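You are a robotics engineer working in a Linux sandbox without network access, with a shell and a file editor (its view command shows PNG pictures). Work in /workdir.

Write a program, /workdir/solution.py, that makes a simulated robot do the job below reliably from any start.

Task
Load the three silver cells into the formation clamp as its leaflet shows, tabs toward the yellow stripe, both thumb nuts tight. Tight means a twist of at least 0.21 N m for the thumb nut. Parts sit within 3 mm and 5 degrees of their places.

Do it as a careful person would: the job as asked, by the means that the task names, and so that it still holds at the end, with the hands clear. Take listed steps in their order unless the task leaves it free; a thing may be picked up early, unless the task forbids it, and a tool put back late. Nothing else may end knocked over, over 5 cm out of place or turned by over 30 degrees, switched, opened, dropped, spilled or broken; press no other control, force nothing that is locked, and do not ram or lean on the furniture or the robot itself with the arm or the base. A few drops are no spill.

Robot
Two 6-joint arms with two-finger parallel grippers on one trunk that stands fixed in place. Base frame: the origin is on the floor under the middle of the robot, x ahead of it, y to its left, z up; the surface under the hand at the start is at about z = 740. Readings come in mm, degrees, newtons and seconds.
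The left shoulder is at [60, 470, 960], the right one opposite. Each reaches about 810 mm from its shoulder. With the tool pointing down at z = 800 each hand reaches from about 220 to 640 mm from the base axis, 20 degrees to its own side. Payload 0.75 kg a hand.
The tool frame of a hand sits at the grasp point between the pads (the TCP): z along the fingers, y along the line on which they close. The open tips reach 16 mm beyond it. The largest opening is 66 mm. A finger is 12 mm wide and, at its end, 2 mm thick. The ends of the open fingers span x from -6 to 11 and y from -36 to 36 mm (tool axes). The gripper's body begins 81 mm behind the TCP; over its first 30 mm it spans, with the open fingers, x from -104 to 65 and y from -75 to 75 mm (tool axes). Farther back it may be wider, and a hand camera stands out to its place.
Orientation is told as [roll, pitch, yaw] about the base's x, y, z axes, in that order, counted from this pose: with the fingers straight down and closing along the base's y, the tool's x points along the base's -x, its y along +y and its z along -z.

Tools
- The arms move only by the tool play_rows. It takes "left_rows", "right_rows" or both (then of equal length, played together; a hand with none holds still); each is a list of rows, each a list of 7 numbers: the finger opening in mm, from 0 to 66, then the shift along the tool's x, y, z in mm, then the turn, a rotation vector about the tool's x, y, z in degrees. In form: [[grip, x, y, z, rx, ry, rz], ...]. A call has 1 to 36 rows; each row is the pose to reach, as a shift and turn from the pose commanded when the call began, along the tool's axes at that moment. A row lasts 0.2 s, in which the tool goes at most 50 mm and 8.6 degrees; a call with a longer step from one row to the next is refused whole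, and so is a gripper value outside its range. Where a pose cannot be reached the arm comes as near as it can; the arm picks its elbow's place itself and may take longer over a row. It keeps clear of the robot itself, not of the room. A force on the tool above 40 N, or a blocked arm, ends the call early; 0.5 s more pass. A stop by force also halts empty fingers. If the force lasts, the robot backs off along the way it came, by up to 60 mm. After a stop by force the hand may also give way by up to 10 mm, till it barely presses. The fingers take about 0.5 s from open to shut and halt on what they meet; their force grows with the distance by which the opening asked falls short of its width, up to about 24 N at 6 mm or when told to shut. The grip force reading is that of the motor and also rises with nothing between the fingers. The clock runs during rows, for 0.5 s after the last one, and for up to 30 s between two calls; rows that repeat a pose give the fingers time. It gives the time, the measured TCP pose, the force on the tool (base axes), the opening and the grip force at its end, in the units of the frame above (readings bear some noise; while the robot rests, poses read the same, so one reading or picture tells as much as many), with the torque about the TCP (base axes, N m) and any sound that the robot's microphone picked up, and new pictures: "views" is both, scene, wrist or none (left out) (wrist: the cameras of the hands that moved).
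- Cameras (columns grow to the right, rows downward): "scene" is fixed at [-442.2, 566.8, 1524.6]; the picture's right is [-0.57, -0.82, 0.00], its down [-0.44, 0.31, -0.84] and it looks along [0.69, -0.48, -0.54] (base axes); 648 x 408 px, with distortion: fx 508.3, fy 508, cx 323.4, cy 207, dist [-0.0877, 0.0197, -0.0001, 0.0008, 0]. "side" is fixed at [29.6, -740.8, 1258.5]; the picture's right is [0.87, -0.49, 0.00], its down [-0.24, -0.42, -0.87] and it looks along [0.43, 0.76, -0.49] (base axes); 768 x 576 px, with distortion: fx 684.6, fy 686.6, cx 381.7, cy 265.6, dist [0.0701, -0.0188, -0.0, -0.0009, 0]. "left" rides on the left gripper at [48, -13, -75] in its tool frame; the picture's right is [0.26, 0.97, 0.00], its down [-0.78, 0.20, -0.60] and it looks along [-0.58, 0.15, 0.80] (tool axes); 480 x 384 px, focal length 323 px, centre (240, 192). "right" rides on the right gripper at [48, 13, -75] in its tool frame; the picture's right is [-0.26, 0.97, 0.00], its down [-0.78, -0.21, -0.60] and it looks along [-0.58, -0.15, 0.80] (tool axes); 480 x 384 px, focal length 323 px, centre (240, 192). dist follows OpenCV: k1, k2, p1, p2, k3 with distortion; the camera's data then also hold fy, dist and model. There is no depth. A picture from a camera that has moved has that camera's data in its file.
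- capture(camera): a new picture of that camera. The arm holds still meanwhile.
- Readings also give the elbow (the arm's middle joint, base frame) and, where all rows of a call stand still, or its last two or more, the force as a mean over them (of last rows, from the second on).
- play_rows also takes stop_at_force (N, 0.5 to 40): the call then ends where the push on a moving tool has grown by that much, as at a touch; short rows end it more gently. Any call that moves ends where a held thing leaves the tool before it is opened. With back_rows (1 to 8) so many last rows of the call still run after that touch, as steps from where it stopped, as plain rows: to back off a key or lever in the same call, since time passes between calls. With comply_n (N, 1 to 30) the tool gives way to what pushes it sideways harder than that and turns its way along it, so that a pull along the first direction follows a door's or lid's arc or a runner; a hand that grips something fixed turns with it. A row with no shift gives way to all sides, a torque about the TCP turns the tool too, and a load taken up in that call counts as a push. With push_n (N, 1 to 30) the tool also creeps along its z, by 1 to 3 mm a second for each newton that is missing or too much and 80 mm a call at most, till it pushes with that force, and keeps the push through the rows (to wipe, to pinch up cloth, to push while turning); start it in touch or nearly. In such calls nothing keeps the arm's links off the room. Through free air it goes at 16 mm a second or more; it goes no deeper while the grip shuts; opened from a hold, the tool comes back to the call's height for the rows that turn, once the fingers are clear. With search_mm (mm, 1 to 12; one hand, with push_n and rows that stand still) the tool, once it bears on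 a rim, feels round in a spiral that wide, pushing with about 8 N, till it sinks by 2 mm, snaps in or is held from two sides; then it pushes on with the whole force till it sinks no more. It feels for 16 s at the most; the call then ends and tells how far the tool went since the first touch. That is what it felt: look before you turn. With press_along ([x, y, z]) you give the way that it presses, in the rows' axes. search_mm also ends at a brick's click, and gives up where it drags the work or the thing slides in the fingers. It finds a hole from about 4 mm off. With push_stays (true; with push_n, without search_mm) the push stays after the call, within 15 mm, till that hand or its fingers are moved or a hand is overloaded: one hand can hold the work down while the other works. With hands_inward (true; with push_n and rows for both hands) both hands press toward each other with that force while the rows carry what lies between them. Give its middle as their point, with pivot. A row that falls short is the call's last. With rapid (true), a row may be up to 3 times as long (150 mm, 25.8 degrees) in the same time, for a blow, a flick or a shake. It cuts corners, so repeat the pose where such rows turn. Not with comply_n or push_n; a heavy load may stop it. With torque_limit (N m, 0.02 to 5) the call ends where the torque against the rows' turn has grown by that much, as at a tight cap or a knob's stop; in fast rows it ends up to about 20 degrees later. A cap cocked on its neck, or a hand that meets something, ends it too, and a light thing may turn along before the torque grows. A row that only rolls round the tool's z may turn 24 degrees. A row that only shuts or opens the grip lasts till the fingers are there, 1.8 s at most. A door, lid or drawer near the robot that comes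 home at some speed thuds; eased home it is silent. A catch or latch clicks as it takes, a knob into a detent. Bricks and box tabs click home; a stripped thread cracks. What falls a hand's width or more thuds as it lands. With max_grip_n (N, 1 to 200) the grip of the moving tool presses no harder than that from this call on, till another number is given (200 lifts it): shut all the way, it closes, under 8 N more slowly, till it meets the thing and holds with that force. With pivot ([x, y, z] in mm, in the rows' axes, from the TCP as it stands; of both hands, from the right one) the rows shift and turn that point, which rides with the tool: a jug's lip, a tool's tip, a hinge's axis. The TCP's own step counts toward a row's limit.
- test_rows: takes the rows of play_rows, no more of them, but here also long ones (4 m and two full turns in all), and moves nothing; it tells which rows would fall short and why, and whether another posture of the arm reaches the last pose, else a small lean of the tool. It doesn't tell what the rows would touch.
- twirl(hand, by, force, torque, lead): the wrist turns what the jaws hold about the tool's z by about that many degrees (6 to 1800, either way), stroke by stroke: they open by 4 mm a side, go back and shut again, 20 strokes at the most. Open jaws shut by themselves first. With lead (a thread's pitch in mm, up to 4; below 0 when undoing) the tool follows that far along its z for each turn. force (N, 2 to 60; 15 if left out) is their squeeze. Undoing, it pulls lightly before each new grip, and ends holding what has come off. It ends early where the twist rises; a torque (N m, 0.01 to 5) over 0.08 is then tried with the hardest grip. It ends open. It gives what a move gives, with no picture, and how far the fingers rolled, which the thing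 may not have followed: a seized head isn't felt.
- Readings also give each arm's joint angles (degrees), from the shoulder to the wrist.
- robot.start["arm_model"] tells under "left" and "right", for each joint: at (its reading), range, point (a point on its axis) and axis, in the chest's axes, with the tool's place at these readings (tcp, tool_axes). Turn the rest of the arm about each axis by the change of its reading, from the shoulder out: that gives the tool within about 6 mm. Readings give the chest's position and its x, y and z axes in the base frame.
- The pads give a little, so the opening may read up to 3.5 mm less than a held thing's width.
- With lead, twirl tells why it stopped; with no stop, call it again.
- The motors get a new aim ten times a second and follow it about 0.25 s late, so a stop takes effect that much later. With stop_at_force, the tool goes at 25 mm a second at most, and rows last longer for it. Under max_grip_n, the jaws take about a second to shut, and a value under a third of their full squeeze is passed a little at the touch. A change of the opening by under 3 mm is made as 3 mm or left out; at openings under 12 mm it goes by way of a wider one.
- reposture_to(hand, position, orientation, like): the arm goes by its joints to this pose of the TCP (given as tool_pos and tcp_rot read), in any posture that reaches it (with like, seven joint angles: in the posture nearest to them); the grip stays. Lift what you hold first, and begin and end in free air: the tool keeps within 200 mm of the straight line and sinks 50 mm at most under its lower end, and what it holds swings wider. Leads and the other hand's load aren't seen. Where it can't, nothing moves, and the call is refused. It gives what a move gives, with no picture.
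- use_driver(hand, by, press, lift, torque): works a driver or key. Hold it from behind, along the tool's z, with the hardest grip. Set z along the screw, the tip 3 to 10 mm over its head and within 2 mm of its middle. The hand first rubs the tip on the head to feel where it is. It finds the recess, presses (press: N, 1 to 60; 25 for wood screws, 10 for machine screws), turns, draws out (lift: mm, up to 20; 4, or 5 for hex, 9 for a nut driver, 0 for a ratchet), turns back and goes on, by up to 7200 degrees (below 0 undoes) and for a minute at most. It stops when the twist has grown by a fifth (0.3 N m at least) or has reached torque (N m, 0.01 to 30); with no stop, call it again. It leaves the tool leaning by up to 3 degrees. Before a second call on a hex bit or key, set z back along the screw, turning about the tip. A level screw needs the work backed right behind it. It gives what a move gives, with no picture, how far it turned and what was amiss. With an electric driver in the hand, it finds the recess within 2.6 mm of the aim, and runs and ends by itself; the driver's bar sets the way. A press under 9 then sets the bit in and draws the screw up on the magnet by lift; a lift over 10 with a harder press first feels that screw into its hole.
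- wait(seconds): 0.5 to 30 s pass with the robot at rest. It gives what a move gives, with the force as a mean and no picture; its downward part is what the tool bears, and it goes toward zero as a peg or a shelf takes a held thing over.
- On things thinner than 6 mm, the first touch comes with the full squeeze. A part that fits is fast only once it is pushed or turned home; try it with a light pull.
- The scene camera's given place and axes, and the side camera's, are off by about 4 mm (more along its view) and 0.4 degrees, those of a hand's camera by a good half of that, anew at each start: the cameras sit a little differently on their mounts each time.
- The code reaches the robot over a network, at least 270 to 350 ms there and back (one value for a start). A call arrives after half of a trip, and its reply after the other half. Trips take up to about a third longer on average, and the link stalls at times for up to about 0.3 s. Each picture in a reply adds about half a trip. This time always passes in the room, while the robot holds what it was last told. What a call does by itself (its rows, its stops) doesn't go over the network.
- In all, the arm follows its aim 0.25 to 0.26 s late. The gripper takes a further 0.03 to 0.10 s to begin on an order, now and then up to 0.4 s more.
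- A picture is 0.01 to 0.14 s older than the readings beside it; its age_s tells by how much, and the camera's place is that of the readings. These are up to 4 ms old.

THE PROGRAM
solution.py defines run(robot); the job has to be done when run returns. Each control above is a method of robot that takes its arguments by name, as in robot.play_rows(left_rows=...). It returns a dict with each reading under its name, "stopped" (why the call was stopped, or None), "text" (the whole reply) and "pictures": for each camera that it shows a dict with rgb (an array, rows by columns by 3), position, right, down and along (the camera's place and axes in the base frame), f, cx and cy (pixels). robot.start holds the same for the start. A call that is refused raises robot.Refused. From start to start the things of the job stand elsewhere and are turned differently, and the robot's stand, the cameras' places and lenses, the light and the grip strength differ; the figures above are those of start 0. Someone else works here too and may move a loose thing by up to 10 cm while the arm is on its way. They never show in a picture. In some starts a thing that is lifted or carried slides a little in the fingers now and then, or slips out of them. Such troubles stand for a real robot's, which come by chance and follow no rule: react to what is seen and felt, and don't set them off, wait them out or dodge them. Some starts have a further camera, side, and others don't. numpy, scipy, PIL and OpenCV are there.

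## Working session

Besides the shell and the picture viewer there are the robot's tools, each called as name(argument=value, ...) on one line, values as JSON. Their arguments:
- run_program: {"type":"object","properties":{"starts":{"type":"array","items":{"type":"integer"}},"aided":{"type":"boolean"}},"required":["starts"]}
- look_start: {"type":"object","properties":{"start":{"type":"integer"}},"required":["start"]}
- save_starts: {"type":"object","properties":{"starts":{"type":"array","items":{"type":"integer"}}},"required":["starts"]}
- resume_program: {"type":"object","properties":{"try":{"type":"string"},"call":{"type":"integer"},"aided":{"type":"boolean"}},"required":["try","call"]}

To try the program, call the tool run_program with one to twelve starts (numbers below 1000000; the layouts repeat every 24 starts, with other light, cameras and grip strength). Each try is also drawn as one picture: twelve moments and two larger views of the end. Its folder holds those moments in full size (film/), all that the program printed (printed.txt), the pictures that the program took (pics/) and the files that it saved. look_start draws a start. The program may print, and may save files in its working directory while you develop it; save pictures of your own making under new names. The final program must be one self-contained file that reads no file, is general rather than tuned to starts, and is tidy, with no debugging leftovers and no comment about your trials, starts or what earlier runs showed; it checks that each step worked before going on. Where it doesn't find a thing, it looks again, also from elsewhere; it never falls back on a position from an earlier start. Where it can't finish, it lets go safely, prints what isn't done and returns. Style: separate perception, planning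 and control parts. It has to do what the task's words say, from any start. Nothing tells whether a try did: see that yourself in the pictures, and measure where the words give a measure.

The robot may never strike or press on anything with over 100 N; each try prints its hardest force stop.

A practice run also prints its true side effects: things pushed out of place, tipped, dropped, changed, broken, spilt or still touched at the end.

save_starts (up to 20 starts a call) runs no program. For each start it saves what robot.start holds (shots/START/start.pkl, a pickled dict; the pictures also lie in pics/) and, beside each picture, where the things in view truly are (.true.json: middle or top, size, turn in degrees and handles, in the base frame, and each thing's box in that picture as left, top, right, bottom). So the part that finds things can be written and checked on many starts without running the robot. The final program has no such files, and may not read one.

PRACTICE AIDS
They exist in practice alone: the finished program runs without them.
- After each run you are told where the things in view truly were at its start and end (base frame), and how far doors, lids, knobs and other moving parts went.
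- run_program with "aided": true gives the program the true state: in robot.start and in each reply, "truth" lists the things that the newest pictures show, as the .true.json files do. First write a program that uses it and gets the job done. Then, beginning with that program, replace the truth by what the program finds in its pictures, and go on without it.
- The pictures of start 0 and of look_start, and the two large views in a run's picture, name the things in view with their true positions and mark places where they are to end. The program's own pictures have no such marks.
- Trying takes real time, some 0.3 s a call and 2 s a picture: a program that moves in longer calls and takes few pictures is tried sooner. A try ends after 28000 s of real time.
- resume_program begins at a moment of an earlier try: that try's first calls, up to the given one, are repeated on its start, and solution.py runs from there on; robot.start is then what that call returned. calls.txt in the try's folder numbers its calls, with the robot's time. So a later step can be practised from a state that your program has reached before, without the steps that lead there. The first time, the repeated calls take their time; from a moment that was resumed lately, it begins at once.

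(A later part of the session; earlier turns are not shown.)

```bash
cd /workdir; cat src/j_skills.py
```

```text
# ======================================================================
# Control: handling the parts
# ======================================================================

UNSURE = information((3, 3, 0.6), (0.8, 0.8, 3))
UNSURE_TIPPED = information((3, 3, 2), (7, 7, 7))
ON_POSTS = information((1, 1, 3), (2.5, 2.5, 0.7))
IN_POCKET = information((2, 2, 1), (2, 2, 2))
ON_THREAD = information((1, 1, 1), (0.3, 0.3, 1))
TIPS = pose(PINCH)


def bore_height(part):
    """The height of the lower mouth of a part's higher bore."""
    return part.pose[2, 3] + KINDS[part.kind].span * abs(part.pose[2, 1])


def on_posts(part, place):
    """Whether a part has its bores round the posts, the same way round as at its place."""
    offset = np.linalg.norm((part.pose - place)[:2, 3])
    return part.kind != "cell" and offset < 4 and bore_height(part) < POST_TOP - 1.7


class Handler(Lookout):
    """Picks parts up and puts them down."""

    def sight(self, arm, part):
        """Looks afresh at a part that is about to be picked."""
        part.firmness = UNSURE if tilt_of(part.pose) < 3 else UNSURE_TIPPED
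        view = self.look(arm)
        if part in self.scene.parts and (part.agreement < 0.45 or part.matched < 12):
            self.scene.forget([part])
            self.scene.discover([view])
        if part not in self.scene.parts:
            raise Setback(f"the {part.kind} is not where it was")

    def close_on(self, arm, kind, width):
        arm.relax()
        arm.set_grip(0, KINDS[kind].squeeze, rows=4)
        if not -5 < arm.opening - width < 3:
            raise Setback(f"the fingers closed to {arm.opening:.0f} mm on the {kind}")

    def take(self, move):
        """Closes the fingers on a part; tells the way in which to lift it."""
        arm, part, spec, grip = move.grasp.arm, move.part, KINDS[move.part.kind], move.grasp.grip
        part.pose = move.source
        closing = (part.pose @ move.approach)[:3, 1]
        upward = unit(UP - closing * closing[2])

        def hand(height):
            return pose(height * upward) @ part.pose @ move.approach

        arm.grip, hover = move.opening, spec.height - grip.point[2] + spec.depth + 7
        self.travel(arm, hand(45))
        self.sight(arm, part)
        arm.glide(hand(hover))
        self.sight(arm, part)
        arm.align(TIPS, hand(hover) @ TIPS, 30, 1.5)
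        arm.glide(hand(4), 6)
        if arm.sink(TIPS, hand(0) @ TIPS) > 3:
            raise Setback(f"the fingers did not get down beside the {part.kind}")
        self.close_on(arm, part.kind, grip.width)
        arm.held, arm.hold = part, pinched(inverse(arm.tool) @ part.pose, move.grasp)
        return upward

    def watch(self, arm):
        """Looks with a part in the hand, and checks that it is still there."""
        if arm.opening < min(grip.width for grip in KINDS[arm.held.kind].grips) - 8:
            raise Slip(f"the {arm.held.kind} slipped out of the fingers")
        self.look(arm)

    def release(self, move, height=30):
        """Lets go of a part that bears on something, and rises from it."""
        arm = move.grasp.arm
        arm.relax()
        arm.held = None
        arm.set_grip(move.grasp.grip.width + 2 * FINGER_GAP, rows=3)
        arm.rise(height)

    def put(self, move, spot):
        """Sets the part in the hand down on the kit board."""
        arm, part = move.grasp.arm, move.part
        tool = spot @ move.grasp.tool

        def hand(height):
            lowest = apply(tool @ arm.hold, SKINS[part.kind])[:, 2].min()
            return raised(tool, height - lowest)

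        self.travel(arm, hand(20))
        self.watch(arm)
        arm.glide(hand(4), 8)
        arm.sink(TIPS, raised(tool, -2) @ TIPS)
        resting = pose(part.pose[:3, 3] * (1, 1, 0), swing(part.pose[:3, 2], UP) @ part.pose[:3, :3])
        self.release(move, 45)
        part.pose = resting
        self.sight(arm, part)

    def enter(self, arm, over):
        """Gets the part in the hand onto the tips of the posts."""
        part = arm.held
        self.travel(arm, over(POST_TOP + 20) @ inverse(arm.hold))
        for _ in range(6):
            self.watch(arm)
            arm.glide(over(POST_TOP + 7) @ inverse(arm.hold))
            self.watch(arm)
            arm.align(arm.hold, over(POST_TOP + 5), KINDS[part.kind].span, 1.2)
            arm.feel(arm.hold, over(POST_TOP - (5 if part.kind == "nut" else 7)), 2.2)
            self.watch(arm)
            if on_posts(part, over(0)):
                return
            arm.rise(POST_TOP + 16 - part.pose[2, 3], free=False)
        raise Setback(f"the {part.kind} did not go onto the posts")

    def lower(self, arm, over, level):
        """Works the part in the hand down the posts in stages, easing it up where it catches."""
        part, catches = arm.held, 0
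        while bore_height(part) > level + 2 and catches < 6:
            height = part.pose[2, 3]
            if height > STUB_FOOT:
                arm.align(arm.hold, over(height), KINDS[part.kind].span, 0.8, tries=2, pressing=True)
            goal = max(level - 3, STUB_FOOT - 8 if height > STUB_FOOT - 2 else height - 22)
            arm.feel(arm.hold, over(goal), 0.8 + 0.2 * catches, 20)
            self.watch(arm)
            if bore_height(part) > max(level + 2, goal + 5.5):
                catches += 1
                arm.glide(over(bore_height(part) + 5) @ inverse(arm.hold), 8, free=False)
                self.watch(arm)

    def thread(self, move, over, level):
        """Lowers the part in the hand down the posts, and checks where it rests."""
        arm, part = move.grasp.arm, move.part
        self.lower(arm, over, level)
        let_go = part.pose
        self.release(move)
        for guess in (over(level), let_go):
            part.pose, part.firmness = guess, ON_POSTS
            self.scene.observe(arm, arm.picture())
            if part.agreement > 0.5:
                break
        if not on_posts(part, over(level)) or bore_height(part) > level + 3:
            raise Setback(f"the {part.kind} is not down on the stack")

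    def seat(self, move, place):
        """Lowers the cell in the hand into its carrier's pocket, and checks where it rests."""
        arm, part, spec = move.grasp.arm, move.part, KINDS[move.part.kind]
        self.travel(arm, raised(place(), 35) @ inverse(arm.hold))
        self.watch(arm)
        arm.glide(raised(place(), 10) @ inverse(arm.hold))
        for _ in range(2):
            self.watch(arm)
            arm.align(arm.hold, raised(place(), 7), spec.span, 1.2)
        arm.feel(arm.hold, raised(place(), -3), 2.0)
        self.watch(arm)
        self.release(move)
        part.firmness = IN_POCKET
        self.look(arm)
        step = difference(part.pose, place())
        if part.agreement < 0.4 or np.abs(step[:2]).max() > 2.2 or np.degrees(np.abs(step[3:]).max()) > 2.5:
            raise Setback("the cell does not lie in its pocket")

    def recover(self, move, setback):
        """Brings the hand, empty, clear of everything after a setback."""
        arm, part = move.grasp.arm, move.part
        if arm.held is not None and not isinstance(setback, Slip) and not on_posts(part, move.destination):
            spot = Router(self.arms, self.scene, part, move.destination).spot_for(move.grasp)
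            return self.put(move, move.source if spot is None else spot)
        if arm.held is not None and isinstance(setback, Slip):
            self.scene.forget([part])
        arm.held = None
        arm.set_grip(move.opening)
        arm.rise(45)
        self.scene.discover([self.look(arm)])


# ======================================================================
# Control: the thumb nuts
# ======================================================================

RUNNING_TORQUE = 0.13
TIGHT_TORQUE = 0.25
NUT_OPENING = 46.0
NUT_TIPS = 6.0


class Fitter(Handler):
    """Starts, runs down and tightens thumb nuts, stroke by stroke."""

    def post_of(self, nut):
        posts = apply(self.scene.base.pose, [(0, y, 0) for y in POSTS_Y]) * (1, 1, 0)
        return posts[np.linalg.norm(posts - nut.pose[:3, 3], axis=1).argmin()]

    def start_nut(self, move):
        """Turns the nut in the hand onto its thread."""
        arm, nut = move.grasp.arm, move.part
        arm.screw(nut.pose[:3, 3], FIRST_STROKE, TIGHT_TORQUE, 15)
        self.release(move)
        nut.pose, nut.firmness = pose(self.post_of(nut) + THREAD_START * UP), ON_THREAD
        self.look(arm)
        if nut.agreement < 0.3:
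            raise Setback("the nut did not stay on its post")

    def grip_nut(self, arm, nut, height, tool):
        """Closes on a nut at about that height, with the hand turned as in a pose."""
        nut.pose, nut.firmness = pose(self.post_of(nut) + height * UP), ON_THREAD
        self.look(arm)
        arm.align(TIPS, pose(nut.pose[:3, 3] + NUT_TIPS * UP, tool[:3, :3]), 0, 1.2)
        self.close_on(arm, "nut", 30)

    def stroke(self, arm, nut, height, tool, arc, torque, speed):
        """Grips a nut, turns it, lets go and swings back; tells how far it went, and if it resisted."""
        self.grip_nut(arm, nut, height, tool)
        turned, resisted = arm.screw(nut.pose[:3, 3], arc, torque, speed)
        arm.relax()
        arm.set_grip(NUT_OPENING)
        arm.follow(arm.circling(nut.pose[:3, 3], turned, 0))
        return turned, resisted

    def wind(self, nut, until=None):
        """Runs a nut down to a height, or else onto its seat and tight."""
        height = nut.pose[2, 3]
        found = stroke_for(self.arms, nut.pose[:3, 3] + NUT_TIPS * UP)
        if found is None:
            raise Setback("a nut is out of reach")
        arm, tool, arc = found
        arm.grip = NUT_OPENING
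        self.travel(arm, raised(tool, 25))
        self.look(arm)
        arm.glide(tool)
        while height > (until or STUB_FOOT - 4):
            turned, resisted = self.stroke(arm, nut, max(height, STUB_FOOT), tool, arc, RUNNING_TORQUE, 30)
            height -= PITCH * turned / 360
            if resisted and until is None:
                turned, resisted = self.stroke(arm, nut, max(height, STUB_FOOT), tool, 25, TIGHT_TORQUE, 8)
                height -= PITCH * turned / 360
                if resisted:
                    break
        else:
            if until is None:
                raise Setback("a nut did not get tight")
        nut.pose[2, 3] = max(height, STUB_FOOT)
        arm.rise(35)


# ======================================================================
# Control: the job
# ======================================================================

# The leaflet's steps: the part, and its y and height on the clamp's base.
STEPS = [("carrier", 0, 14.5), ("cell", 0, 22.5), ("carrier", 0, 26.5), ("cell", 0, 34.5), ("carrier", 0, 38.5),
         ("cell", 0, 46.5), ("plate", 0, 51), ("spring", 70, 59.5), ("spring", -70, 59.5), ("bar", 0, 84),
         ("nut", 70, THREAD_START), ("nut", -70, THREAD_START)]
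BAR_TOP = 93.0


class Worker(Fitter):
    """Carries out the leaflet's steps."""

    def plan(self, kind, goal):
        """The best first move for a part of a kind; one that lies on the clamp comes first."""
        if self.scene.missing(kind):
            self.search()
        parts = [part for part in self.scene.parts if part.kind == kind and not part.placed]
        astray = [part for part in parts if gap(part.pose, goal)[0] < 90 and part.pose[2, 3] > BASE_TOP - 3]
        moves = [Router(self.arms, self.scene, part, goal).first_move() for part in astray or parts]
        moves = [move for move in moves if move]
        if not moves:
            raise Setback(f"no {kind} was found within reach")
        return min(moves, key=lambda move: move.cost)

    def carry_out(self, move, place):
        arm, part = move.grasp.arm, move.part
        turned, level = inverse(place()) @ move.destination, place()[2, 3]

        def over(height):
            return raised(place(), height - level) @ turned

        threaded = move.final and on_posts(part, place()) and gap(move.source, move.destination)[1] < 30
        upward = self.take(move)
        if not threaded:
            arm.rise(28, upward)
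        self.watch(arm)
        if not move.final:
            return self.put(move, move.destination)
        if part.kind == "cell":
            self.seat(move, place)
        else:
            if not threaded:
                self.enter(arm, over)
            self.start_nut(move) if part.kind == "nut" else self.thread(move, over, level)
        part.placed = True

    def do_step(self, kind, y, z):
        carriers = [part for part in self.scene.parts if part.kind == "carrier" and part.placed]

        def place():
            under = max(carriers, key=lambda part: part.pose[2, 3]) if kind == "cell" else self.scene.base
            return flat_pose(*apply(under.pose, (0, y, 0))[:2], z, yaw_of(under.pose))

        for _ in range(12):
            move = self.plan(kind, place())
            try:
                self.carry_out(move, place)
            except Setback as setback:
                print(f"{setback}; trying again")
                self.recover(move, setback)
            if move.part.placed:
                return move.part
        raise Setback(f"the {kind} could not be put in place")

    def do_nuts(self):
        first = self.do_step(*STEPS[-2])
        self.wind(first, BAR_TOP)
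        second = self.do_step(*STEPS[-1])
        self.wind(second)
        self.wind(first)


def run(robot):
    worker = Worker(robot)
    worker.survey()
    for step in STEPS[:-2]:
        worker.do_step(*step)
    worker.do_nuts()
    for arm in worker.arms:
        worker.park(arm)
```

```bash
cd /workdir; cat src/c_vision.py src/e_scene.py
```

```text
# ======================================================================
# Perception: pictures, edges and pose fits
# ======================================================================

EDGE_TRUST = {None: 0.5, "steel": 0.5}
MODEL_ERROR = 0.3


def ramp(values, zero, one):
    return np.clip((values - zero) / (one - zero), 0, 1)


def widened(mask, radius):
    disc = cv2.getStructuringElement(cv2.MORPH_ELLIPSE, (2 * radius + 1,) * 2)
    return cv2.dilate(mask.astype(np.uint8), disc) > 0


def sample(image, places):
    places = places.astype(np.float32)
    return cv2.remap(image.astype(np.float32, copy=False), places[..., 0], places[..., 1],
                     cv2.INTER_LINEAR, borderMode=cv2.BORDER_REPLICATE)


class View:
    """One picture of a hand camera, with its colours told relative to the kit board's."""

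    def __init__(self, picture, camera, board_colour, covered):
        self.rgb = picture["rgb"].astype(np.float32)
        self.focal = picture["f"]
        self.centre = np.array([picture["cx"], picture["cy"]]) - 0.5
        self.camera, self.covered = camera, covered
        logs = np.log(cv2.GaussianBlur(self.rgb, (0, 0), 0.7) + 6) - np.log(board_colour + 6)
        self.red, self.blue = logs[..., 0] - logs[..., 1], logs[..., 2] - logs[..., 1]
        self.light = logs.max(2)
        self.paints = {}

    def paint(self, name):
        """For each pixel, how well it agrees with a paint: 0 or less for no, 1 or more for yes."""
        if name not in self.paints:
            self.paints[name] = self.match_paint(name).astype(np.float32)
        return self.paints[name]

    def match_paint(self, name):
        red, blue, light = self.red, self.blue, self.light
        lit = ramp(light, -2.0, -1.5)
        if name == "orange":
            return ramp(red, 0.08, 0.36) * ramp(blue + 1.6 * red, -0.25, 0.0)
        if name == "blue":
            return ramp(blue - red, 0.85, 1.15) * lit
        if name == "yellow":
            return ramp(blue, -0.15, -0.6) * ramp(blue + 1.6 * red, 0.0, -0.25)
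        if name == "black":
            return np.clip(0.3 - light, 0, 2.5) / 0.9 * ramp(np.hypot(red, blue), 0.5, 0.3) - 0.7
        warmth = cv2.GaussianBlur(red - blue, (0, 0), 0.8)
        if name == "steel":
            return np.clip(0.05 - warmth, 0, 0.2) / 0.09 * ramp(warmth, -0.45, -0.3) * lit - 0.85
        return ramp(warmth, -0.55, -0.15) * ramp(warmth, 0.5, 0.25) * lit

    def project(self, points):
        local = apply(inverse(self.camera), points)
        return local[..., :2] / np.maximum(local[..., 2:], 1.0) * self.focal + self.centre

    def rays(self, pixels):
        slopes = (pixels - self.centre) / self.focal
        return np.concatenate([slopes, np.ones_like(slopes[..., :1])], -1) @ self.camera[:3, :3].T

    def on_plane(self, pixels, height):
        rays, eye = self.rays(pixels), self.camera[:3, 3]
        return eye + rays * (height - eye[2]) / np.minimum(rays[..., 2:], -0.05)

    def shows(self, pixels, border=3):
        """Which pixels lie in the picture and clear of the fingers."""
        size = np.array(self.covered.shape[::-1])
        index = np.clip(np.round(pixels), 0, size - 1).astype(int)
        inside = ((pixels >= border) & (pixels <= size - 1 - border)).all(-1)
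        return inside & ~self.covered[index[..., 1], index[..., 0]]

    def silhouette(self, things):
        """The pixels that the things take up, the kit board aside."""
        mask = np.zeros(self.covered.shape, np.uint8)
        for thing in things:
            for solid in thing.solids:
                if solid is BOARD:
                    continue
                low, high = (self.project(apply(thing.pose, np.insert(solid.outline, 2, z, 1)))
                             for z in (solid.low, solid.high))
                low, high = (np.clip(16 * ring, -1e5, 1e5).astype(np.int32) for ring in (low, high))
                sides = np.stack([low, high, np.roll(high, 1, 0), np.roll(low, 1, 0)], 1)
                for polygon in [low, high, *sides]:
                    cv2.fillPoly(mask, [polygon], 1, shift=4)
        return mask > 0


def hidden(points, eye, things, owner=None):
    """Which points the things hide from the eye; the owner is the thing they lie on."""
    out = np.zeros(len(points), bool)
    for thing in things:
        into = inverse(thing.pose)
        local, local_eye = apply(into, points), apply(into, eye)
        for solid in thing.solids:
            out |= solid.hides(local_eye, local, -0.7 if thing is owner else 0.7)
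    return out


def edge_offsets(view, pixels, normals, paint, reach):
    """Where, along each normal, the paint ends (px); NaN where it doesn't within reach."""
    steps = np.arange(-reach - 4, reach + 4.1, 0.5)
    across = np.c_[-normals[:, 1], normals[:, 0]]
    lines = pixels[:, None] + steps[:, None] * normals[:, None]
    strips = [lines + side * across[:, None] for side in (-1, 0, 1)]
    colours = np.mean([sample(view.rgb, strip) for strip in strips], 0)
    change = np.zeros(lines.shape[:2])
    change[:, 1:-1] = np.linalg.norm(colours[:, 2:] - colours[:, :-2], axis=2)
    if paint:
        match = np.mean([sample(view.paint(paint), strip) for strip in strips], 0)
        total = np.cumsum(match, 1)
        drop = (total[:, 7:-9] - total[:, 2:-14] - total[:, 13:-3] + total[:, 8:-8]) / 5
    else:
        drop = change[:, 8:-8] / 30
    clear = view.shows(lines, 0)
    clear = clear[:, 8:-8] & clear[:, 3:-13] & clear[:, 13:-3]
    merit = np.minimum(drop, 1) * clear * np.exp(-0.5 * (steps[8:-8] / reach) ** 2)
    best, rows = merit.argmax(1), np.arange(len(pixels))
    found = (drop[rows, best] > 0.35) & clear[rows, best]
    near = np.arange(-3, 4)
    window = change[rows[:, None], best[:, None] + 8 + near]
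    peak = best + 8 + near[(window * np.exp(-0.5 * (near / 3.0) ** 2)).argmax(1)]
    around = change[rows[:, None], peak[:, None] + np.arange(-2, 3)]
    weights = np.maximum(around - 0.5 * around.max(1, keepdims=True), 1e-6)
    offsets = steps[peak] + 0.5 * (weights @ np.arange(-2, 3)) / weights.sum(1)
    return np.where(found, offsets, np.nan)


def match_edges(view, thing, scenery, reach):
    """The thing's visible edge points, their normals in the picture and where each was found."""
    eye, rows = view.camera[:3, 3], []
    for solid in thing.solids:
        if solid.edges == "none":
            continue
        local, tangents, outward = solid.visible_edges(apply(inverse(thing.pose), eye))
        points = apply(thing.pose, local)
        pixels = view.project(points)
        keep = view.shows(pixels) & (apply(inverse(view.camera), points)[:, 2] > 20)
        if keep.any():
            keep[keep] = ~hidden(points[keep], eye, scenery, thing)
        alike = [other for other in scenery if other is not thing and other.solids[0].paint == solid.paint]
        if keep.any() and solid.paint in ("orange", "yellow"):
            keep[keep] = ~hidden(eye + 4 * (points[keep] - eye), eye, alike)
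        if not keep.any():
            continue
        local, pixels = local[keep], pixels[keep]
        heading = view.project(apply(thing.pose, local + tangents[keep])) - pixels
        normals = unit(np.c_[heading[:, 1], -heading[:, 0]])
        away = view.project(apply(thing.pose, local + outward[keep])) - pixels
        normals *= np.sign((normals * away).sum(1))[:, None]
        offsets = edge_offsets(view, pixels, normals, solid.paint, reach)
        weight = np.clip(np.linalg.norm(heading, axis=1), 0.2, 1.0) * EDGE_TRUST.get(solid.paint, 1)
        targets = (normals * pixels).sum(1) + offsets
        thing.expected += len(local)
        rows.append(np.c_[local, normals, targets, weight][np.isfinite(offsets)])
    return np.vstack(rows) if rows else np.zeros((0, 7))


def edge_equations(view, thing, matches):
    """Misfits in px, and their slopes against a nudge of the thing and of the camera."""
    points, normals = apply(thing.pose, matches[:, :3]), matches[:, 3:5]
    local = apply(inverse(view.camera), points)
    slopes = local[:, :2] / local[:, 2:]
    misfit = (normals * (slopes * view.focal + view.centre)).sum(1) - matches[:, 5]
    pull = np.c_[normals, -(normals * slopes).sum(1)] * view.focal / local[:, 2:]
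    pull = pull @ view.camera[:3, :3].T
    by_thing = np.c_[pull, np.cross(points - thing.pose[:3, 3], pull)]
    by_camera = -np.c_[pull, np.cross(points - view.camera[:3, 3], pull)]
    return misfit, by_thing, by_camera


def fit_poses(views, things, scenery, camera_firmness=None, reaches=(8, 4, 2.5)):
    """Moves the things, as far as their firmness allows, onto the edges in the views.

    With a camera_firmness, the camera of the only view moves too. Returns the covariance of
    the camera's pose followed by those of the things.
    """
    def frames():
        return [views[0].camera] + [thing.pose for thing in things]

    priors = frames()
    firmness = [camera_firmness] + [thing.firmness for thing in things]
    for reach in reaches:
        for thing in things:
            thing.expected = 0
        matches = [(view, n, match_edges(view, thing, scenery, reach))
                   for view in views for n, thing in enumerate(things, 1)]
        for tolerance in (reach, 0.6 * reach, 0.4 * reach):
            normal, gradient = np.zeros((6 * len(priors),) * 2), np.zeros(6 * len(priors))
            for n, (frame, firm) in enumerate(zip(frames(), firmness)):
                block = slice(6 * n, 6 * n + 6)
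                normal[block, block] = information(1e-4, 1e-4) if firm is None else firm
                gradient[block] = normal[block, block] @ difference(frame, priors[n])
            for thing in things:
                thing.matched = 0
            for view, n, match in matches:
                misfit, by_thing, by_camera = edge_equations(view, things[n - 1], match)
                blur = np.hypot(1, MODEL_ERROR * np.linalg.norm(by_thing[:, :3], axis=1))
                weight = match[:, 6] / (blur * (1 + (misfit / (tolerance * blur)) ** 2)) ** 2
                slopes, index = np.c_[by_camera, by_thing], np.r_[0:6, 6 * n:6 * n + 6]
                normal[np.ix_(index, index)] += slopes.T @ (slopes * weight[:, None])
                gradient[index] += slopes.T @ (misfit * weight)
                things[n - 1].matched += int((np.abs(misfit) < 1.25 * blur).sum())
            step = -np.linalg.solve(normal, gradient).reshape(-1, 6)
            if camera_firmness is not None:
                views[0].camera = nudged(views[0].camera, step[0])
            for thing, move in zip(things, step[1:]):
                if thing.firmness is not None:
                    thing.pose = nudged(thing.pose, move)
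    covariance = np.linalg.inv(normal)
    return [covariance[n:n + 6, n:n + 6] for n in range(0, len(normal), 6)]


def board_colour(picture):
    """The kit board's colour in a picture that shows much of it."""
    rgb = cv2.blur(picture["rgb"], (5, 5)).reshape(-1, 3).astype(float)
    logs = np.log(rgb + 6)
    tint = np.c_[logs[:, 0] - logs[:, 1], logs[:, 2] - logs[:, 1]]
    chosen = (np.abs(tint - (0.05, -0.1)).max(1) < 0.2) & (rgb[:, 1] > 70)
    for radius in (0.08, 0.05, 0.03, 0.03):
        if not chosen.any():
            return None
        middle = np.median(tint[chosen], 0)
        chosen = (np.linalg.norm(tint - middle, axis=1) < radius) & (rgb[:, 1] > 70)
    return np.median(rgb[chosen], 0) if chosen.mean() > 0.02 else None


def finger_cover(picture, mount, opening, margin=4):
    """The pixels that the fingers take up."""
    cover = np.zeros(picture["rgb"].shape[:2], np.uint8)
    for side in (-1, 1):
        local = apply(inverse(mount), finger_corners(opening, side)[1:])
        pixels = local[..., :2] / np.maximum(local[..., 2:], 2) * picture["f"]
        pixels += (picture["cx"], picture["cy"])
        for pair in zip(pixels, pixels[1:]):
            cv2.fillConvexPoly(cover, cv2.convexHull(np.vstack(pair).astype(np.int32)), 1)
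    return widened(cover, margin)


def mount_from_fingers(shots, mount, colour):
    """The camera's place on the hand, from the fingers' outlines in (picture, opening) pairs."""
    views = [View(picture, mount, colour, np.zeros(picture["rgb"].shape[:2], bool))
             for picture, _ in shots]
    shift = np.zeros(3)
    for reach in (20, 14, 8, 4, 2.5):
        slopes, misfits = [], []
        for view, (_, opening), side in ((v, s, side) for v, s in zip(views, shots) for side in (-1, 1)):
            view.camera = pose(shift) @ mount
            inside = view.project(np.array([0, side * (opening / 2 + 4), -5]))
            for start, end in (FINGER_EDGES + (0, opening / 2, 0)) * (1, side, 1):
                points = start + np.linspace(0.12, 0.88, 14)[:, None] * (end - start)
                pixels = view.project(points)
                normal = unit((pixels[-1] - pixels[0])[::-1] * (1, -1))
                normals = np.tile(normal * np.sign(normal @ (pixels[0] - inside)), (14, 1))
                offsets = edge_offsets(view, pixels, normals, "black", reach)
                rows = np.c_[points, normals, (normals * pixels).sum(1) + offsets]
                misfit, _, by_camera = edge_equations(view, Thing("", np.eye(4)),
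                                                      rows[np.isfinite(offsets)])
                slopes.append(by_camera[:, :3])
                misfits.append(misfit)
        slopes, misfits, step = np.vstack(slopes), np.hstack(misfits), np.zeros(3)
        for tolerance in (reach, 0.5 * reach, 0.3 * reach):
            weighted = slopes.T / (1 + ((misfits + slopes @ step) / tolerance) ** 2) ** 2
            step = -np.linalg.solve(weighted @ slopes + np.eye(3), weighted @ misfits + shift)
        shift += step
    return pose(shift) @ mount


# ======================================================================
# Perception: what is where
# ======================================================================


class Scene:
    """The kit board, the clamp's base and the parts found so far, in the kit's frame."""
    UNREST = np.linalg.inv(information((0.3, 0.3, 0.05), (0.03, 0.03, 0.2)))
    IN_HAND = information((3, 0.8, 2.5), (1.5, 6, 1.5))

    def __init__(self):
        self.board = Thing("board", np.eye(4))
        self.base = Thing("base", np.eye(4), information((6, 6, 0.1), (0.05, 0.05, 2)))
        self.parts, self.last_seen, self.colours = [], [], {}
        self.ground = Relief([self.board]).heights

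    @property
    def things(self):
        return [self.board, self.base] + self.parts

    def relief(self, *without):
        return Relief([thing for thing in self.things[1:] if thing not in without], self.ground)

    def missing(self, kind):
        return KINDS[kind].count - sum(part.kind == kind for part in self.parts)

    @property
    def incomplete(self):
        return any(self.missing(kind) for kind in KINDS)

    def forget(self, parts):
        self.parts = [part for part in self.parts if part not in parts]
        self.last_seen += [part.pose[:3, 3] * (1, 1, 0) for part in parts]

    def view(self, arm, picture, camera):
        cover = finger_cover(picture, arm.calibration.mount, arm.opening)
        return View(picture, camera, self.colours[arm.side], cover)

    def find_kit(self, arm, picture, colour):
        """Starts an arm's calibration from a picture of the kit; tells if it showed the kit."""
        self.colours[arm.side], calibration = colour, arm.calibration
        view = self.view(arm, picture, arm.reading @ calibration.mount)
        grid = np.insert(np.mgrid[100:900:3, -600:600:3].transpose(1, 2, 0), 2, BOARD_HEIGHT, 2)
        score, frame = best_outline([view], [BASE, STRIPE], grid.astype(float), [])
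        calibration.restart(self.base.pose @ inverse(frame))
        prediction = calibration.predict_camera(arm.reading)
        view.camera, base = prediction[0], Thing("base", self.base.pose)
        covariances = fit_poses([view], [base], [base], np.linalg.inv(prediction[1]), (18, 12, 6, 3))
        if score < 0.25 or base.agreement < 0.6 or base.matched < 150:
            return False
        calibration.correct(prediction, view.camera, 4 * covariances[0])
        self.observe(arm, picture)
        return True

    def follow_held(self, arm, view):
        """Finds how the part in the hand lies in it, and masks it out of the view."""
        part, tool = arm.held, view.camera @ inverse(arm.calibration.mount)
        part.pose = tool @ arm.hold
        lever = np.eye(6)
        lever[:3, 3:] = np.cross(apply(tool, PINCH) - part.pose[:3, 3], np.eye(3))
        lever = np.kron(np.eye(2), tool[:3, :3].T) @ lever
        part.firmness = lever.T @ self.IN_HAND @ lever
        fit_poses([view], [part], self.things, reaches=(14, 7, 3))
        arm.hold = inverse(tool) @ part.pose
        view.covered = view.covered | widened(view.silhouette([part]), 3)

    def observe(self, arm, picture):
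        """Brings the camera, the arm's calibration and the parts in view into agreement."""
        prediction = arm.calibration.predict_camera(arm.reading)
        camera, spread, _ = prediction
        view = self.view(arm, picture, camera)
        if arm.held is not None:
            self.follow_held(arm, view)
        doubt = np.degrees(np.sqrt(np.trace(spread[3:, 3:])))
        reaches = (26, 18, 12, 6, 3) if doubt > 0.8 else (10, 5, 2.5)
        resting = [thing for thing in self.things[1:] if thing is not arm.held]
        before = [part.pose for part in resting]
        trusted = resting
        for last in (False, True):
            covariances = fit_poses([view], [self.board] + trusted, [self.board] + resting,
                                    np.linalg.inv(spread), reaches)
            agreeing = [part for part in trusted if part.agreement > 0.4 or part.matched < 4]
            if last or len(agreeing) == len(trusted):
                break
            trusted, view.camera = agreeing, camera
            for part, frame in zip(resting, before):
                part.pose = frame
        for part, covariance in zip(trusted, covariances[2:]):
            if part.matched >= 8:
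                part.firmness = np.linalg.inv(covariance + self.UNREST)
        for part in resting:
            if part.placed and (part not in trusted or part.matched < 30):
                part.pose = self.base.pose @ inverse(before[0]) @ part.pose
        arm.calibration.correct(prediction, view.camera, covariances[0])
        arm.read(arm.reply)
        return view

    def discover(self, views):
        """Looks in the views for the parts that are not known yet."""
        for kind in KINDS:
            while self.missing(kind) and not KINDS[kind].round:
                part = find_flat_part(views, kind, self.things, self.relief())
                if part is None:
                    break
                self.parts.append(part)
        kinds = [kind for kind in KINDS if KINDS[kind].round and self.missing(kind)]
        spots = yellow_spots(views, self.things)[:8] if kinds else []
        found = [find_round_part(views, spot, kinds, self.things, self.relief()) for spot in spots]
        for score, part in sorted(found, key=lambda pair: -pair[0]):
            apart = all(gap(part.pose, other.pose)[0] > 17 for other in self.parts)
            if score > 0.5 and apart and self.missing(part.kind):
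                self.parts.append(part)
```

```bash
cd /workdir; cat src/h_arm.py src/i_worker.py src/d_calibration.py
```

```text
# ======================================================================
# Control: moving one arm
# ======================================================================


class Setback(Exception):
    """A step did not work, but may on another attempt."""


class Halt(Setback):
    """A move ended before its last row."""


class Slip(Setback):
    """A part has left the fingers."""


class Arm:
    """Moves one hand to true poses, allowing for the sag and friction of its joints."""

    # Degrees by which a joint's command lies beyond its reading at rest, and the width of the
    # band about that within which its friction holds it still. Both are learnt anew on the way.
    SAG = np.array([0, -1.1, -0.6, 0, 0, 0])
    PLAY = np.array([0.55, 1.4, 0.6, 0.16, 0.26, 0.6])
    EASING = np.array([0.88, 0.94, 0.98, 1.0])

    def __init__(self, robot, side):
        self.robot, self.side = robot, side
        self.sign = 1 if side == "left" else -1
        self.kinematics = Kinematics(robot.start, side)
        self.reply = robot.start
        self.reading = tool_reading(robot.start, side)
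        self.nominal_mount = inverse(self.reading) @ camera_reading(robot.start["pictures"][side])
        self.calibration = Calibration(self.kinematics, self.nominal_mount)
        self.reset_command()
        self.grip, self.squeeze = FULL_OPENING, None
        self.held = self.hold = None

    @property
    def tool(self):
        return self.calibration.true_tool(self.reading)

    @property
    def opening(self):
        return self.reply[self.side + "_gripper_width"]

    @property
    def joints(self):
        return self.kinematics.joints(self.reading)

    @property
    def lead(self):
        return self.command - self.joints

    def reset_command(self):
        """Takes the command to be that of the arm at rest, as it is after a stop."""
        self.command = self.joints + self.SAG
        self.lower, self.upper = self.SAG - self.PLAY / 2, self.SAG + self.PLAY / 2

    def read(self, reply):
        self.reply, self.reading = reply, tool_reading(reply, self.side)
        self.calibration.travel(self.reading)
        if self.held is not None:
            self.held.pose = self.tool @ self.hold
        return reply

    def picture(self):
        return self.robot.capture(camera=self.side)["pictures"][self.side]

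    def play(self, commands, **options):
        """Commands a series of joint angles, one a row, in one call; tells what stopped it."""
        origin = inverse(self.kinematics.tool(self.command))
        steps = [origin @ self.kinematics.tool(command) for command in commands]
        rows = [[float(self.grip), *step[:3, 3].tolist(),
                 *np.degrees(rotation_vector(step[:3, :3])).tolist()] for step in steps]
        try:
            reply = self.read(self.robot.play_rows(**{self.side + "_rows": rows}, **options))
        except self.robot.Refused as refusal:
            raise Setback(f"a move was refused: {refusal}") from refusal
        stopped = reply["stopped"] or ("out of reach" in reply["text"] and "out of reach")
        self.command = commands[-1]
        if stopped:
            self.reset_command()
        if stopped and "left the tool" in stopped:
            raise Slip(f"something slipped out of the {self.side} hand")
        return stopped

    def learn(self, moved):
        """Takes the leads, after the joints turned by so much in free air, for their bands' edges."""
        lead, least, most = self.lead, 0.5 * self.PLAY, 1.8 * self.PLAY
        rising, falling = (moved > 0.12) | (lead > self.upper), (moved < -0.12) | (lead < self.lower)
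        self.upper = self.upper + 0.7 * rising * (lead - self.upper)
        self.lower = self.lower + 0.7 * falling * (lead - self.lower)
        width = np.clip(self.upper - self.lower, least, most)
        self.lower = np.where(rising, self.upper - width, self.lower)
        self.upper = self.lower + width

    def follow(self, route, speed=30.0, free=True, **options):
        """Goes through a list of joint angles at up to that many mm a row, easing in and out."""
        route = np.array([self.joints] + list(route))
        tools = [self.kinematics.tool(joints) for joints in route]
        legs = [gap(a, b) for a, b in zip(tools, tools[1:])]
        marks = np.r_[0, np.cumsum([max(mm, 5 * degrees, 1e-4) / speed for mm, degrees in legs])]
        pace = np.r_[0.5, np.ones(int(np.ceil(marks[-1]))), 0.4, 0.05, 0.02]
        stations = np.r_[0, np.cumsum(pace)] * marks[-1] / pace.sum()
        path = np.array([np.interp(stations, marks, column) for column in route.T]).T
        lead, commands = self.lead, []
        for before, here in zip(path, path[1:]):
            lead = np.clip(lead + 5 * (here - before), self.lower, self.upper)
            commands.append(here + lead)
        for first in range(0, len(commands), 34):
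            stopped = self.play(commands[first:first + 34], **options)
            if stopped:
                raise Halt(f"the {self.side} arm was stopped: {stopped}")
        if free and gap(tools[0], tools[-1])[0] > 90:
            drift = 0.7 * (self.lead - lead)
            self.lower, self.upper = self.lower + drift, self.upper + drift
        elif free:
            self.learn(self.joints - route[0])

    def slopes(self, frame):
        """Nudge, in the kit's axes, of a frame that rides with the tool, for a degree of each joint."""
        into = np.kron(np.eye(2), self.calibration.base()[:3, :3])
        return into @ self.kinematics.jacobian(self.joints, frame[:3, 3])

    def turns_for(self, frame, step, shoulders=(0, 1)):
        """The joint turns that nudge a frame by a small step, and the play to take up before.

        The waist and shoulder stick, so the wrist stands in for them at the price of a slight
        tilt where they would have to reverse.
        """
        lead = self.lead
        scale = np.r_[0.4, 0.4, 0.6, np.radians([1.0, 1.0, 0.25])]
        slopes, wanted = self.slopes(frame) / scale[:, None], step / scale
        effort = np.diag([6.0, 1.0, 0.5, 0.1, 0.1, 0.1])
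        options = []
        for waist, shoulder in product((0, 1), shoulders):
            used = slopes * (waist, shoulder, 1, 1, 1, 1)
            turns = np.linalg.solve(used.T @ used + effort, used.T @ wanted)
            play = np.where(turns > 0, np.maximum(self.upper - lead, 0),
                            np.minimum(self.lower - lead, 0)) * (np.abs(turns) > 0.04)
            cost = np.sum((wanted - used @ turns) ** 2) + turns @ effort @ turns + 3 * np.abs(play[:2]).sum()
            options.append((cost, turns, play * (0.8, 0.85, 0.6, 0, 0, 0.5)))
        return min(options, key=lambda option: option[0])[1:]

    def trim(self, frame, step, pressing=False):
        """Nudges a frame that rides with the tool by a small step."""
        before, turns = self.joints, sum(self.turns_for(frame, step))
        shares = np.r_[np.linspace(0, self.EASING[0], 2 + int(np.abs(turns).max() / 1.2))[1:-1], self.EASING]
        if not self.play(self.command + turns * shares[:, None]) and not pressing:
            self.learn(self.joints - before)

    def feel(self, frame, target, sway, rows=24):
        """Lowers a frame slowly toward a target while the wrist circles it by up to sway mm."""
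        turns, play = self.turns_for(frame, self.correction(frame, target), shoulders=(1,))
        wrist = np.vstack([np.zeros((3, 2)), np.linalg.pinv(self.slopes(frame)[[0, 1, 5], 3:])[:, :2]])
        commands = []
        for n in range(1, rows + 1):
            circling = sway * np.sin(np.pi * n / rows) * np.array([np.cos(1.1 * n), np.sin(1.1 * n)])
            commands.append(self.command + play * min(1, n / 3) + turns * min(1, 1.6 * n / rows)
                            + wrist @ circling)
        self.play(commands)

    def correction(self, frame, target):
        """The step that takes a frame to its target, less the share that is mere scatter."""
        step = difference(target, self.tool @ frame)
        step[:3] -= 0.4 * shortened(step[:3], 1.2)
        return step

    def glide(self, goal, speed=15.0, free=True):
        """Takes the tool straight to a pose close by."""
        start = self.tool
        step = difference(goal, start)
        joints = self.calibration.joints_for(np.array([nudged(start, step * n / 6) for n in range(7)]))
        self.follow(self.joints + joints[1:] - joints[0], speed, free)

    def circling(self, centre, degrees, drop):
        """Joint angles that turn the hand about the vertical through a point."""
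        shares = np.linspace(0, 1, 13)
        spins = pose(centre - drop * shares[:, None] * UP, turn(UP, degrees * shares)) @ pose(-centre)
        joints = self.calibration.joints_for(spins @ self.tool)
        return self.joints + joints[1:] - joints[0]

    def screw(self, centre, degrees, torque, speed=30.0):
        """Turns what the hand grips clockwise; tells how far, and if the twist rose by that torque."""
        before = self.tool
        try:
            self.follow(self.circling(centre, -degrees, PITCH * degrees / 360), speed, False, torque_limit=torque)
            resisted = False
        except Halt as halt:
            if "torque" not in str(halt) and "twist" not in str(halt):
                raise
            resisted = True
        return -yaw_of(self.tool @ inverse(before)), resisted

    def rise(self, height, direction=UP, free=True):
        self.glide(within_reach(self, pose(height * direction) @ self.tool), free=free)

    def miss(self, frame, target, span):
        """How far sideways a frame that rides with the tool is off its target, out to a span."""
        step = difference(target, self.tool @ frame)
        swing_out = np.cross(step[3:], span * target[:3, 1])
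        return max(np.linalg.norm((step[:3] + side * swing_out)[:2]) for side in (-1, 1))

    def align(self, frame, target, span, tolerance, tries=7, pressing=False):
        """Trims until a frame that rides with the tool is near its target; tells if it is."""
        for n in range(tries + 1):
            step = self.correction(frame, target)
            if self.miss(frame, target, span) < tolerance * (1 + n / 10) and abs(step[2]) < 2:
                return True
            if n < tries:
                self.trim(frame, step, pressing)
        return False

    def sink(self, frame, target, near=1.0, push=5.0):
        """Lowers a frame till it is near a target or held up; tells how many mm above it it stays."""
        owed = 0.0
        for _ in range(6):
            height = (self.tool @ frame)[2, 3]
            if height - target[2, 3] < near or owed > 0.8 * push:
                break
            step = self.correction(frame, target)
            step[2] = max(step[2] - 0.7, owed - push)
            self.trim(frame, step, pressing=True)
            owed = max(0.0, owed - step[2] - height + (self.tool @ frame)[2, 3])
        return (self.tool @ frame)[2, 3] - target[2, 3]

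    def relax(self):
        """Takes back what the command lies beyond the joints' friction."""
        lead = self.lead
        eased = np.clip(lead, self.lower - 0.15, self.upper + 0.15)
        if np.abs(eased - lead).max() > 0.1:
            self.play([self.joints + eased] * 2)

    def set_grip(self, opening, squeeze=200, rows=3):
        self.grip = float(np.clip(opening, 0, FULL_OPENING))
        options = {} if squeeze == self.squeeze else {"max_grip_n": squeeze}
        self.squeeze = squeeze
        return self.play([self.command] * rows, **options)


# ======================================================================
# Control: looking about
# ======================================================================

# Poses as (x, y, z, yaw, lean): the first two lists in the robot's frame for the left arm and mirrored
# for the right one, the others in the kit's frame.
PARKED = (300, 380, 1020, 0, 0)
OVERVIEWS = [(320, 110, 1075, -25, 14), (290, 70, 1090, -8, 0), (330, 30, 1020, -40, 10), (330, 200, 1050, 20, 10)]
SURVEY = {
    "right": [(-110, -330, 190, 80), (-190, -130, 190, 0), (-20, -130, 200, -90), (-50, -360, 190, 10),
              (-210, -300, 220, 0)],
    "left": [(-90, 330, 190, -80), (-200, 40, 200, 0), (-20, 120, 200, 90), (-190, 260, 220, 0)],
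}


class Lookout:
    """Both arms and what is known of the scene."""

    def __init__(self, robot):
        self.robot, self.scene = robot, Scene()
        self.arms = [Arm(robot, "right"), Arm(robot, "left")]

    def go_uncalibrated(self, arm, x, y, z, yaw, lean):
        arm.follow([arm.kinematics.joints(hand_pose((x, arm.sign * y, z), arm.sign * yaw, lean))])

    def park(self, arm):
        x, y, z, yaw, _ = PARKED
        goal = arm.calibration.base() @ hand_pose((x, arm.sign * y, z), yaw)
        if gap(arm.tool, goal)[0] > 40:
            arm.follow(path(arm, goal, self.scene.relief(arm.held)))

    def travel(self, arm, goal):
        """Takes a hand to a pose, with the other one out of its way."""
        for other in self.arms:
            if other is not arm:
                self.park(other)
        arm.follow(path(arm, goal, self.scene.relief(arm.held)))

    def look(self, arm):
        """Takes a picture; parts that are not where they were are looked for in it."""
        view = self.scene.observe(arm, arm.picture())
        gone = [part for part in self.scene.parts if part is not arm.held and not part.placed
                and part.expected > 40 and part.agreement < 0.2]
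        if gone:
            self.scene.forget(gone)
            self.scene.discover([view])
        return view

    def inspect(self, point, views=1, distance=170, first=0):
        """Looks at a point from that many sides."""
        for arm, tool in viewpoints(self.arms, point, self.scene.relief(), distance)[first:first + views]:
            self.travel(arm, tool)
            yield self.look(arm)

    def find_kit(self, arm):
        """Finds the kit board, and the camera's place on the hand, with one arm."""
        for overview in OVERVIEWS:
            self.go_uncalibrated(arm, *overview)
            picture = arm.picture()
            colour = board_colour(picture)
            if colour is None:
                continue
            shots = [(picture, arm.opening), (self.robot.start["pictures"][arm.side], arm.opening)]
            arm.calibration.mount = mount_from_fingers(shots, arm.nominal_mount, colour)
            if self.scene.find_kit(arm, picture, colour):
                return
        raise Setback("the clamp and its kit board were not found")

    def sweep_kit(self, arm, shift=(0, 0, 0), twist=0):
        """An arm's views of its half of the kit."""
        views = []
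        for x, y, z, yaw in SURVEY[arm.side]:
            self.travel(arm, pose(shift) @ hand_pose((x, y, z), yaw + twist))
            views.append(self.look(arm))
        return views

    def examine(self, views):
        """Finds missing parts in the views, with a closer look at yellow spots that stay unexplained."""
        self.scene.discover(views)
        for spot in yellow_spots(views, self.scene.things)[:3]:
            if self.scene.missing("spring") or self.scene.missing("nut"):
                self.scene.discover(views + list(self.inspect(spot, views=2, distance=150)))

    def survey(self):
        """Calibrates both arms against the kit board and finds the parts."""
        views = []
        for arm in self.arms:
            self.go_uncalibrated(arm, *PARKED)
        for arm in self.arms:
            self.find_kit(arm)
            views += self.sweep_kit(arm)
            self.park(arm)
        self.scene.discover(views)
        self.scene.ground = np.maximum(self.scene.ground, foreign_heights(views, self.scene.things))
        self.examine(views)

    def search(self):
        """Looks for missing parts: where things were last seen, then all over, also from elsewhere."""
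        while self.scene.last_seen:
            place = self.scene.last_seen.pop()
            if self.scene.incomplete:
                self.examine(list(self.inspect(place, views=2, distance=260)))
        for shift, twist in (((0, 0, 0), 0), ((-25, 30, 30), 30), ((15, -30, 30), -30)):
            if self.scene.incomplete:
                self.examine([view for arm in self.arms for view in self.sweep_kit(arm, shift, twist)])


# ======================================================================
# Perception: where a hand truly is
# ======================================================================


def tool_reading(reply, side):
    spin = Rotation.from_euler("xyz", reply[side + "_tcp_rot"], degrees=True).as_matrix()
    return pose(reply[side + "_tool_pos"], spin @ FINGERS_DOWN)


def camera_reading(picture):
    axes = np.array([picture["right"], picture["down"], picture["along"]], float).T
    return pose(picture["position"], orthonormal(axes))


class Calibration:
    """Kalman filter that takes an arm's readings to the tool's true pose in the kit's frame.

    The state holds six joint offsets, then nudges of the arm's stand, of the hand on the
    wrist, and a remainder that fades as the hand travels.
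    """
    REMAINDER = np.r_[[0.6] * 3, np.radians([0.12] * 3)]
    FADING_LENGTH = 120.0

    def __init__(self, kinematics, mount):
        self.kinematics, self.mount = kinematics, mount
        self.restart(np.eye(4))

    def restart(self, stand):
        """Begins anew from a rough pose of the robot's base in the kit's frame."""
        self.stand, self.state, self.last = stand, np.zeros(24), None
        self.covariance = np.diag(np.r_[
            np.radians([0.7, 0.7, 0.9, 2.5, 2, 3]), [35, 35, 7], np.radians([0.7, 0.7, 4]),
            [1] * 3, np.radians([0.7] * 3), self.REMAINDER] ** 2)

    def travel(self, reading):
        """Lets the remainder fade over the way since the last reading."""
        if self.last is not None:
            shift, degrees = gap(reading, self.last)
            keep = np.r_[np.ones(18), np.full(6, np.exp(-(shift + 2 * degrees) / self.FADING_LENGTH))]
            self.state *= keep
            self.covariance *= np.outer(keep, keep)
            self.covariance[18:, 18:] += np.diag((1 - keep[18:] ** 2) * self.REMAINDER ** 2)
        self.last = reading

    def base(self, state=None):
        """The robot's base, as this arm has it, in the kit's frame."""
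        shoulder = self.kinematics.shoulder
        nudge = (self.state if state is None else state)[6:12]
        return self.stand @ nudged(pose(shoulder), nudge) @ pose(-shoulder)

    def true_tool(self, reading, state=None):
        offsets, _, hand, remainder = (self.state if state is None else state).reshape(4, 6)
        arm = self.kinematics
        joints = arm.joints(reading)
        tool = arm.tool(joints + np.degrees(offsets)) @ inverse(arm.tool(joints)) @ reading
        return nudged(self.base(state) @ tool @ nudged(np.eye(4), hand), remainder)

    def joints_for(self, tools):
        """The joint readings at which the tool is truly at those poses."""
        offsets, _, hand, _ = self.state.reshape(4, 6)
        bare = inverse(self.base()) @ tools @ inverse(nudged(np.eye(4), hand))
        return self.kinematics.joints(bare) - np.degrees(offsets)

    def predict_camera(self, reading):
        """The camera's pose, that pose's covariance, and its slopes against the state."""
        camera = self.true_tool(reading) @ self.mount
        slopes = np.array([difference(self.true_tool(reading, self.state + step) @ self.mount, camera)
                           for step in 1e-5 * np.eye(24)]).T / 1e-5
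        spread = slopes @ self.covariance @ slopes.T + np.linalg.inv(information(0.2, 0.04))
        return camera, spread, slopes

    def correct(self, prediction, camera, covariance):
        """Takes in the camera pose that a picture gave when fitted from that prediction."""
        expected, spread, slopes = prediction
        gain = self.covariance @ slopes.T @ np.linalg.inv(spread)
        self.state += gain @ difference(camera, expected)
        self.covariance -= gain @ (spread - covariance) @ gain.T
        self.covariance = (self.covariance + self.covariance.T) / 2
```

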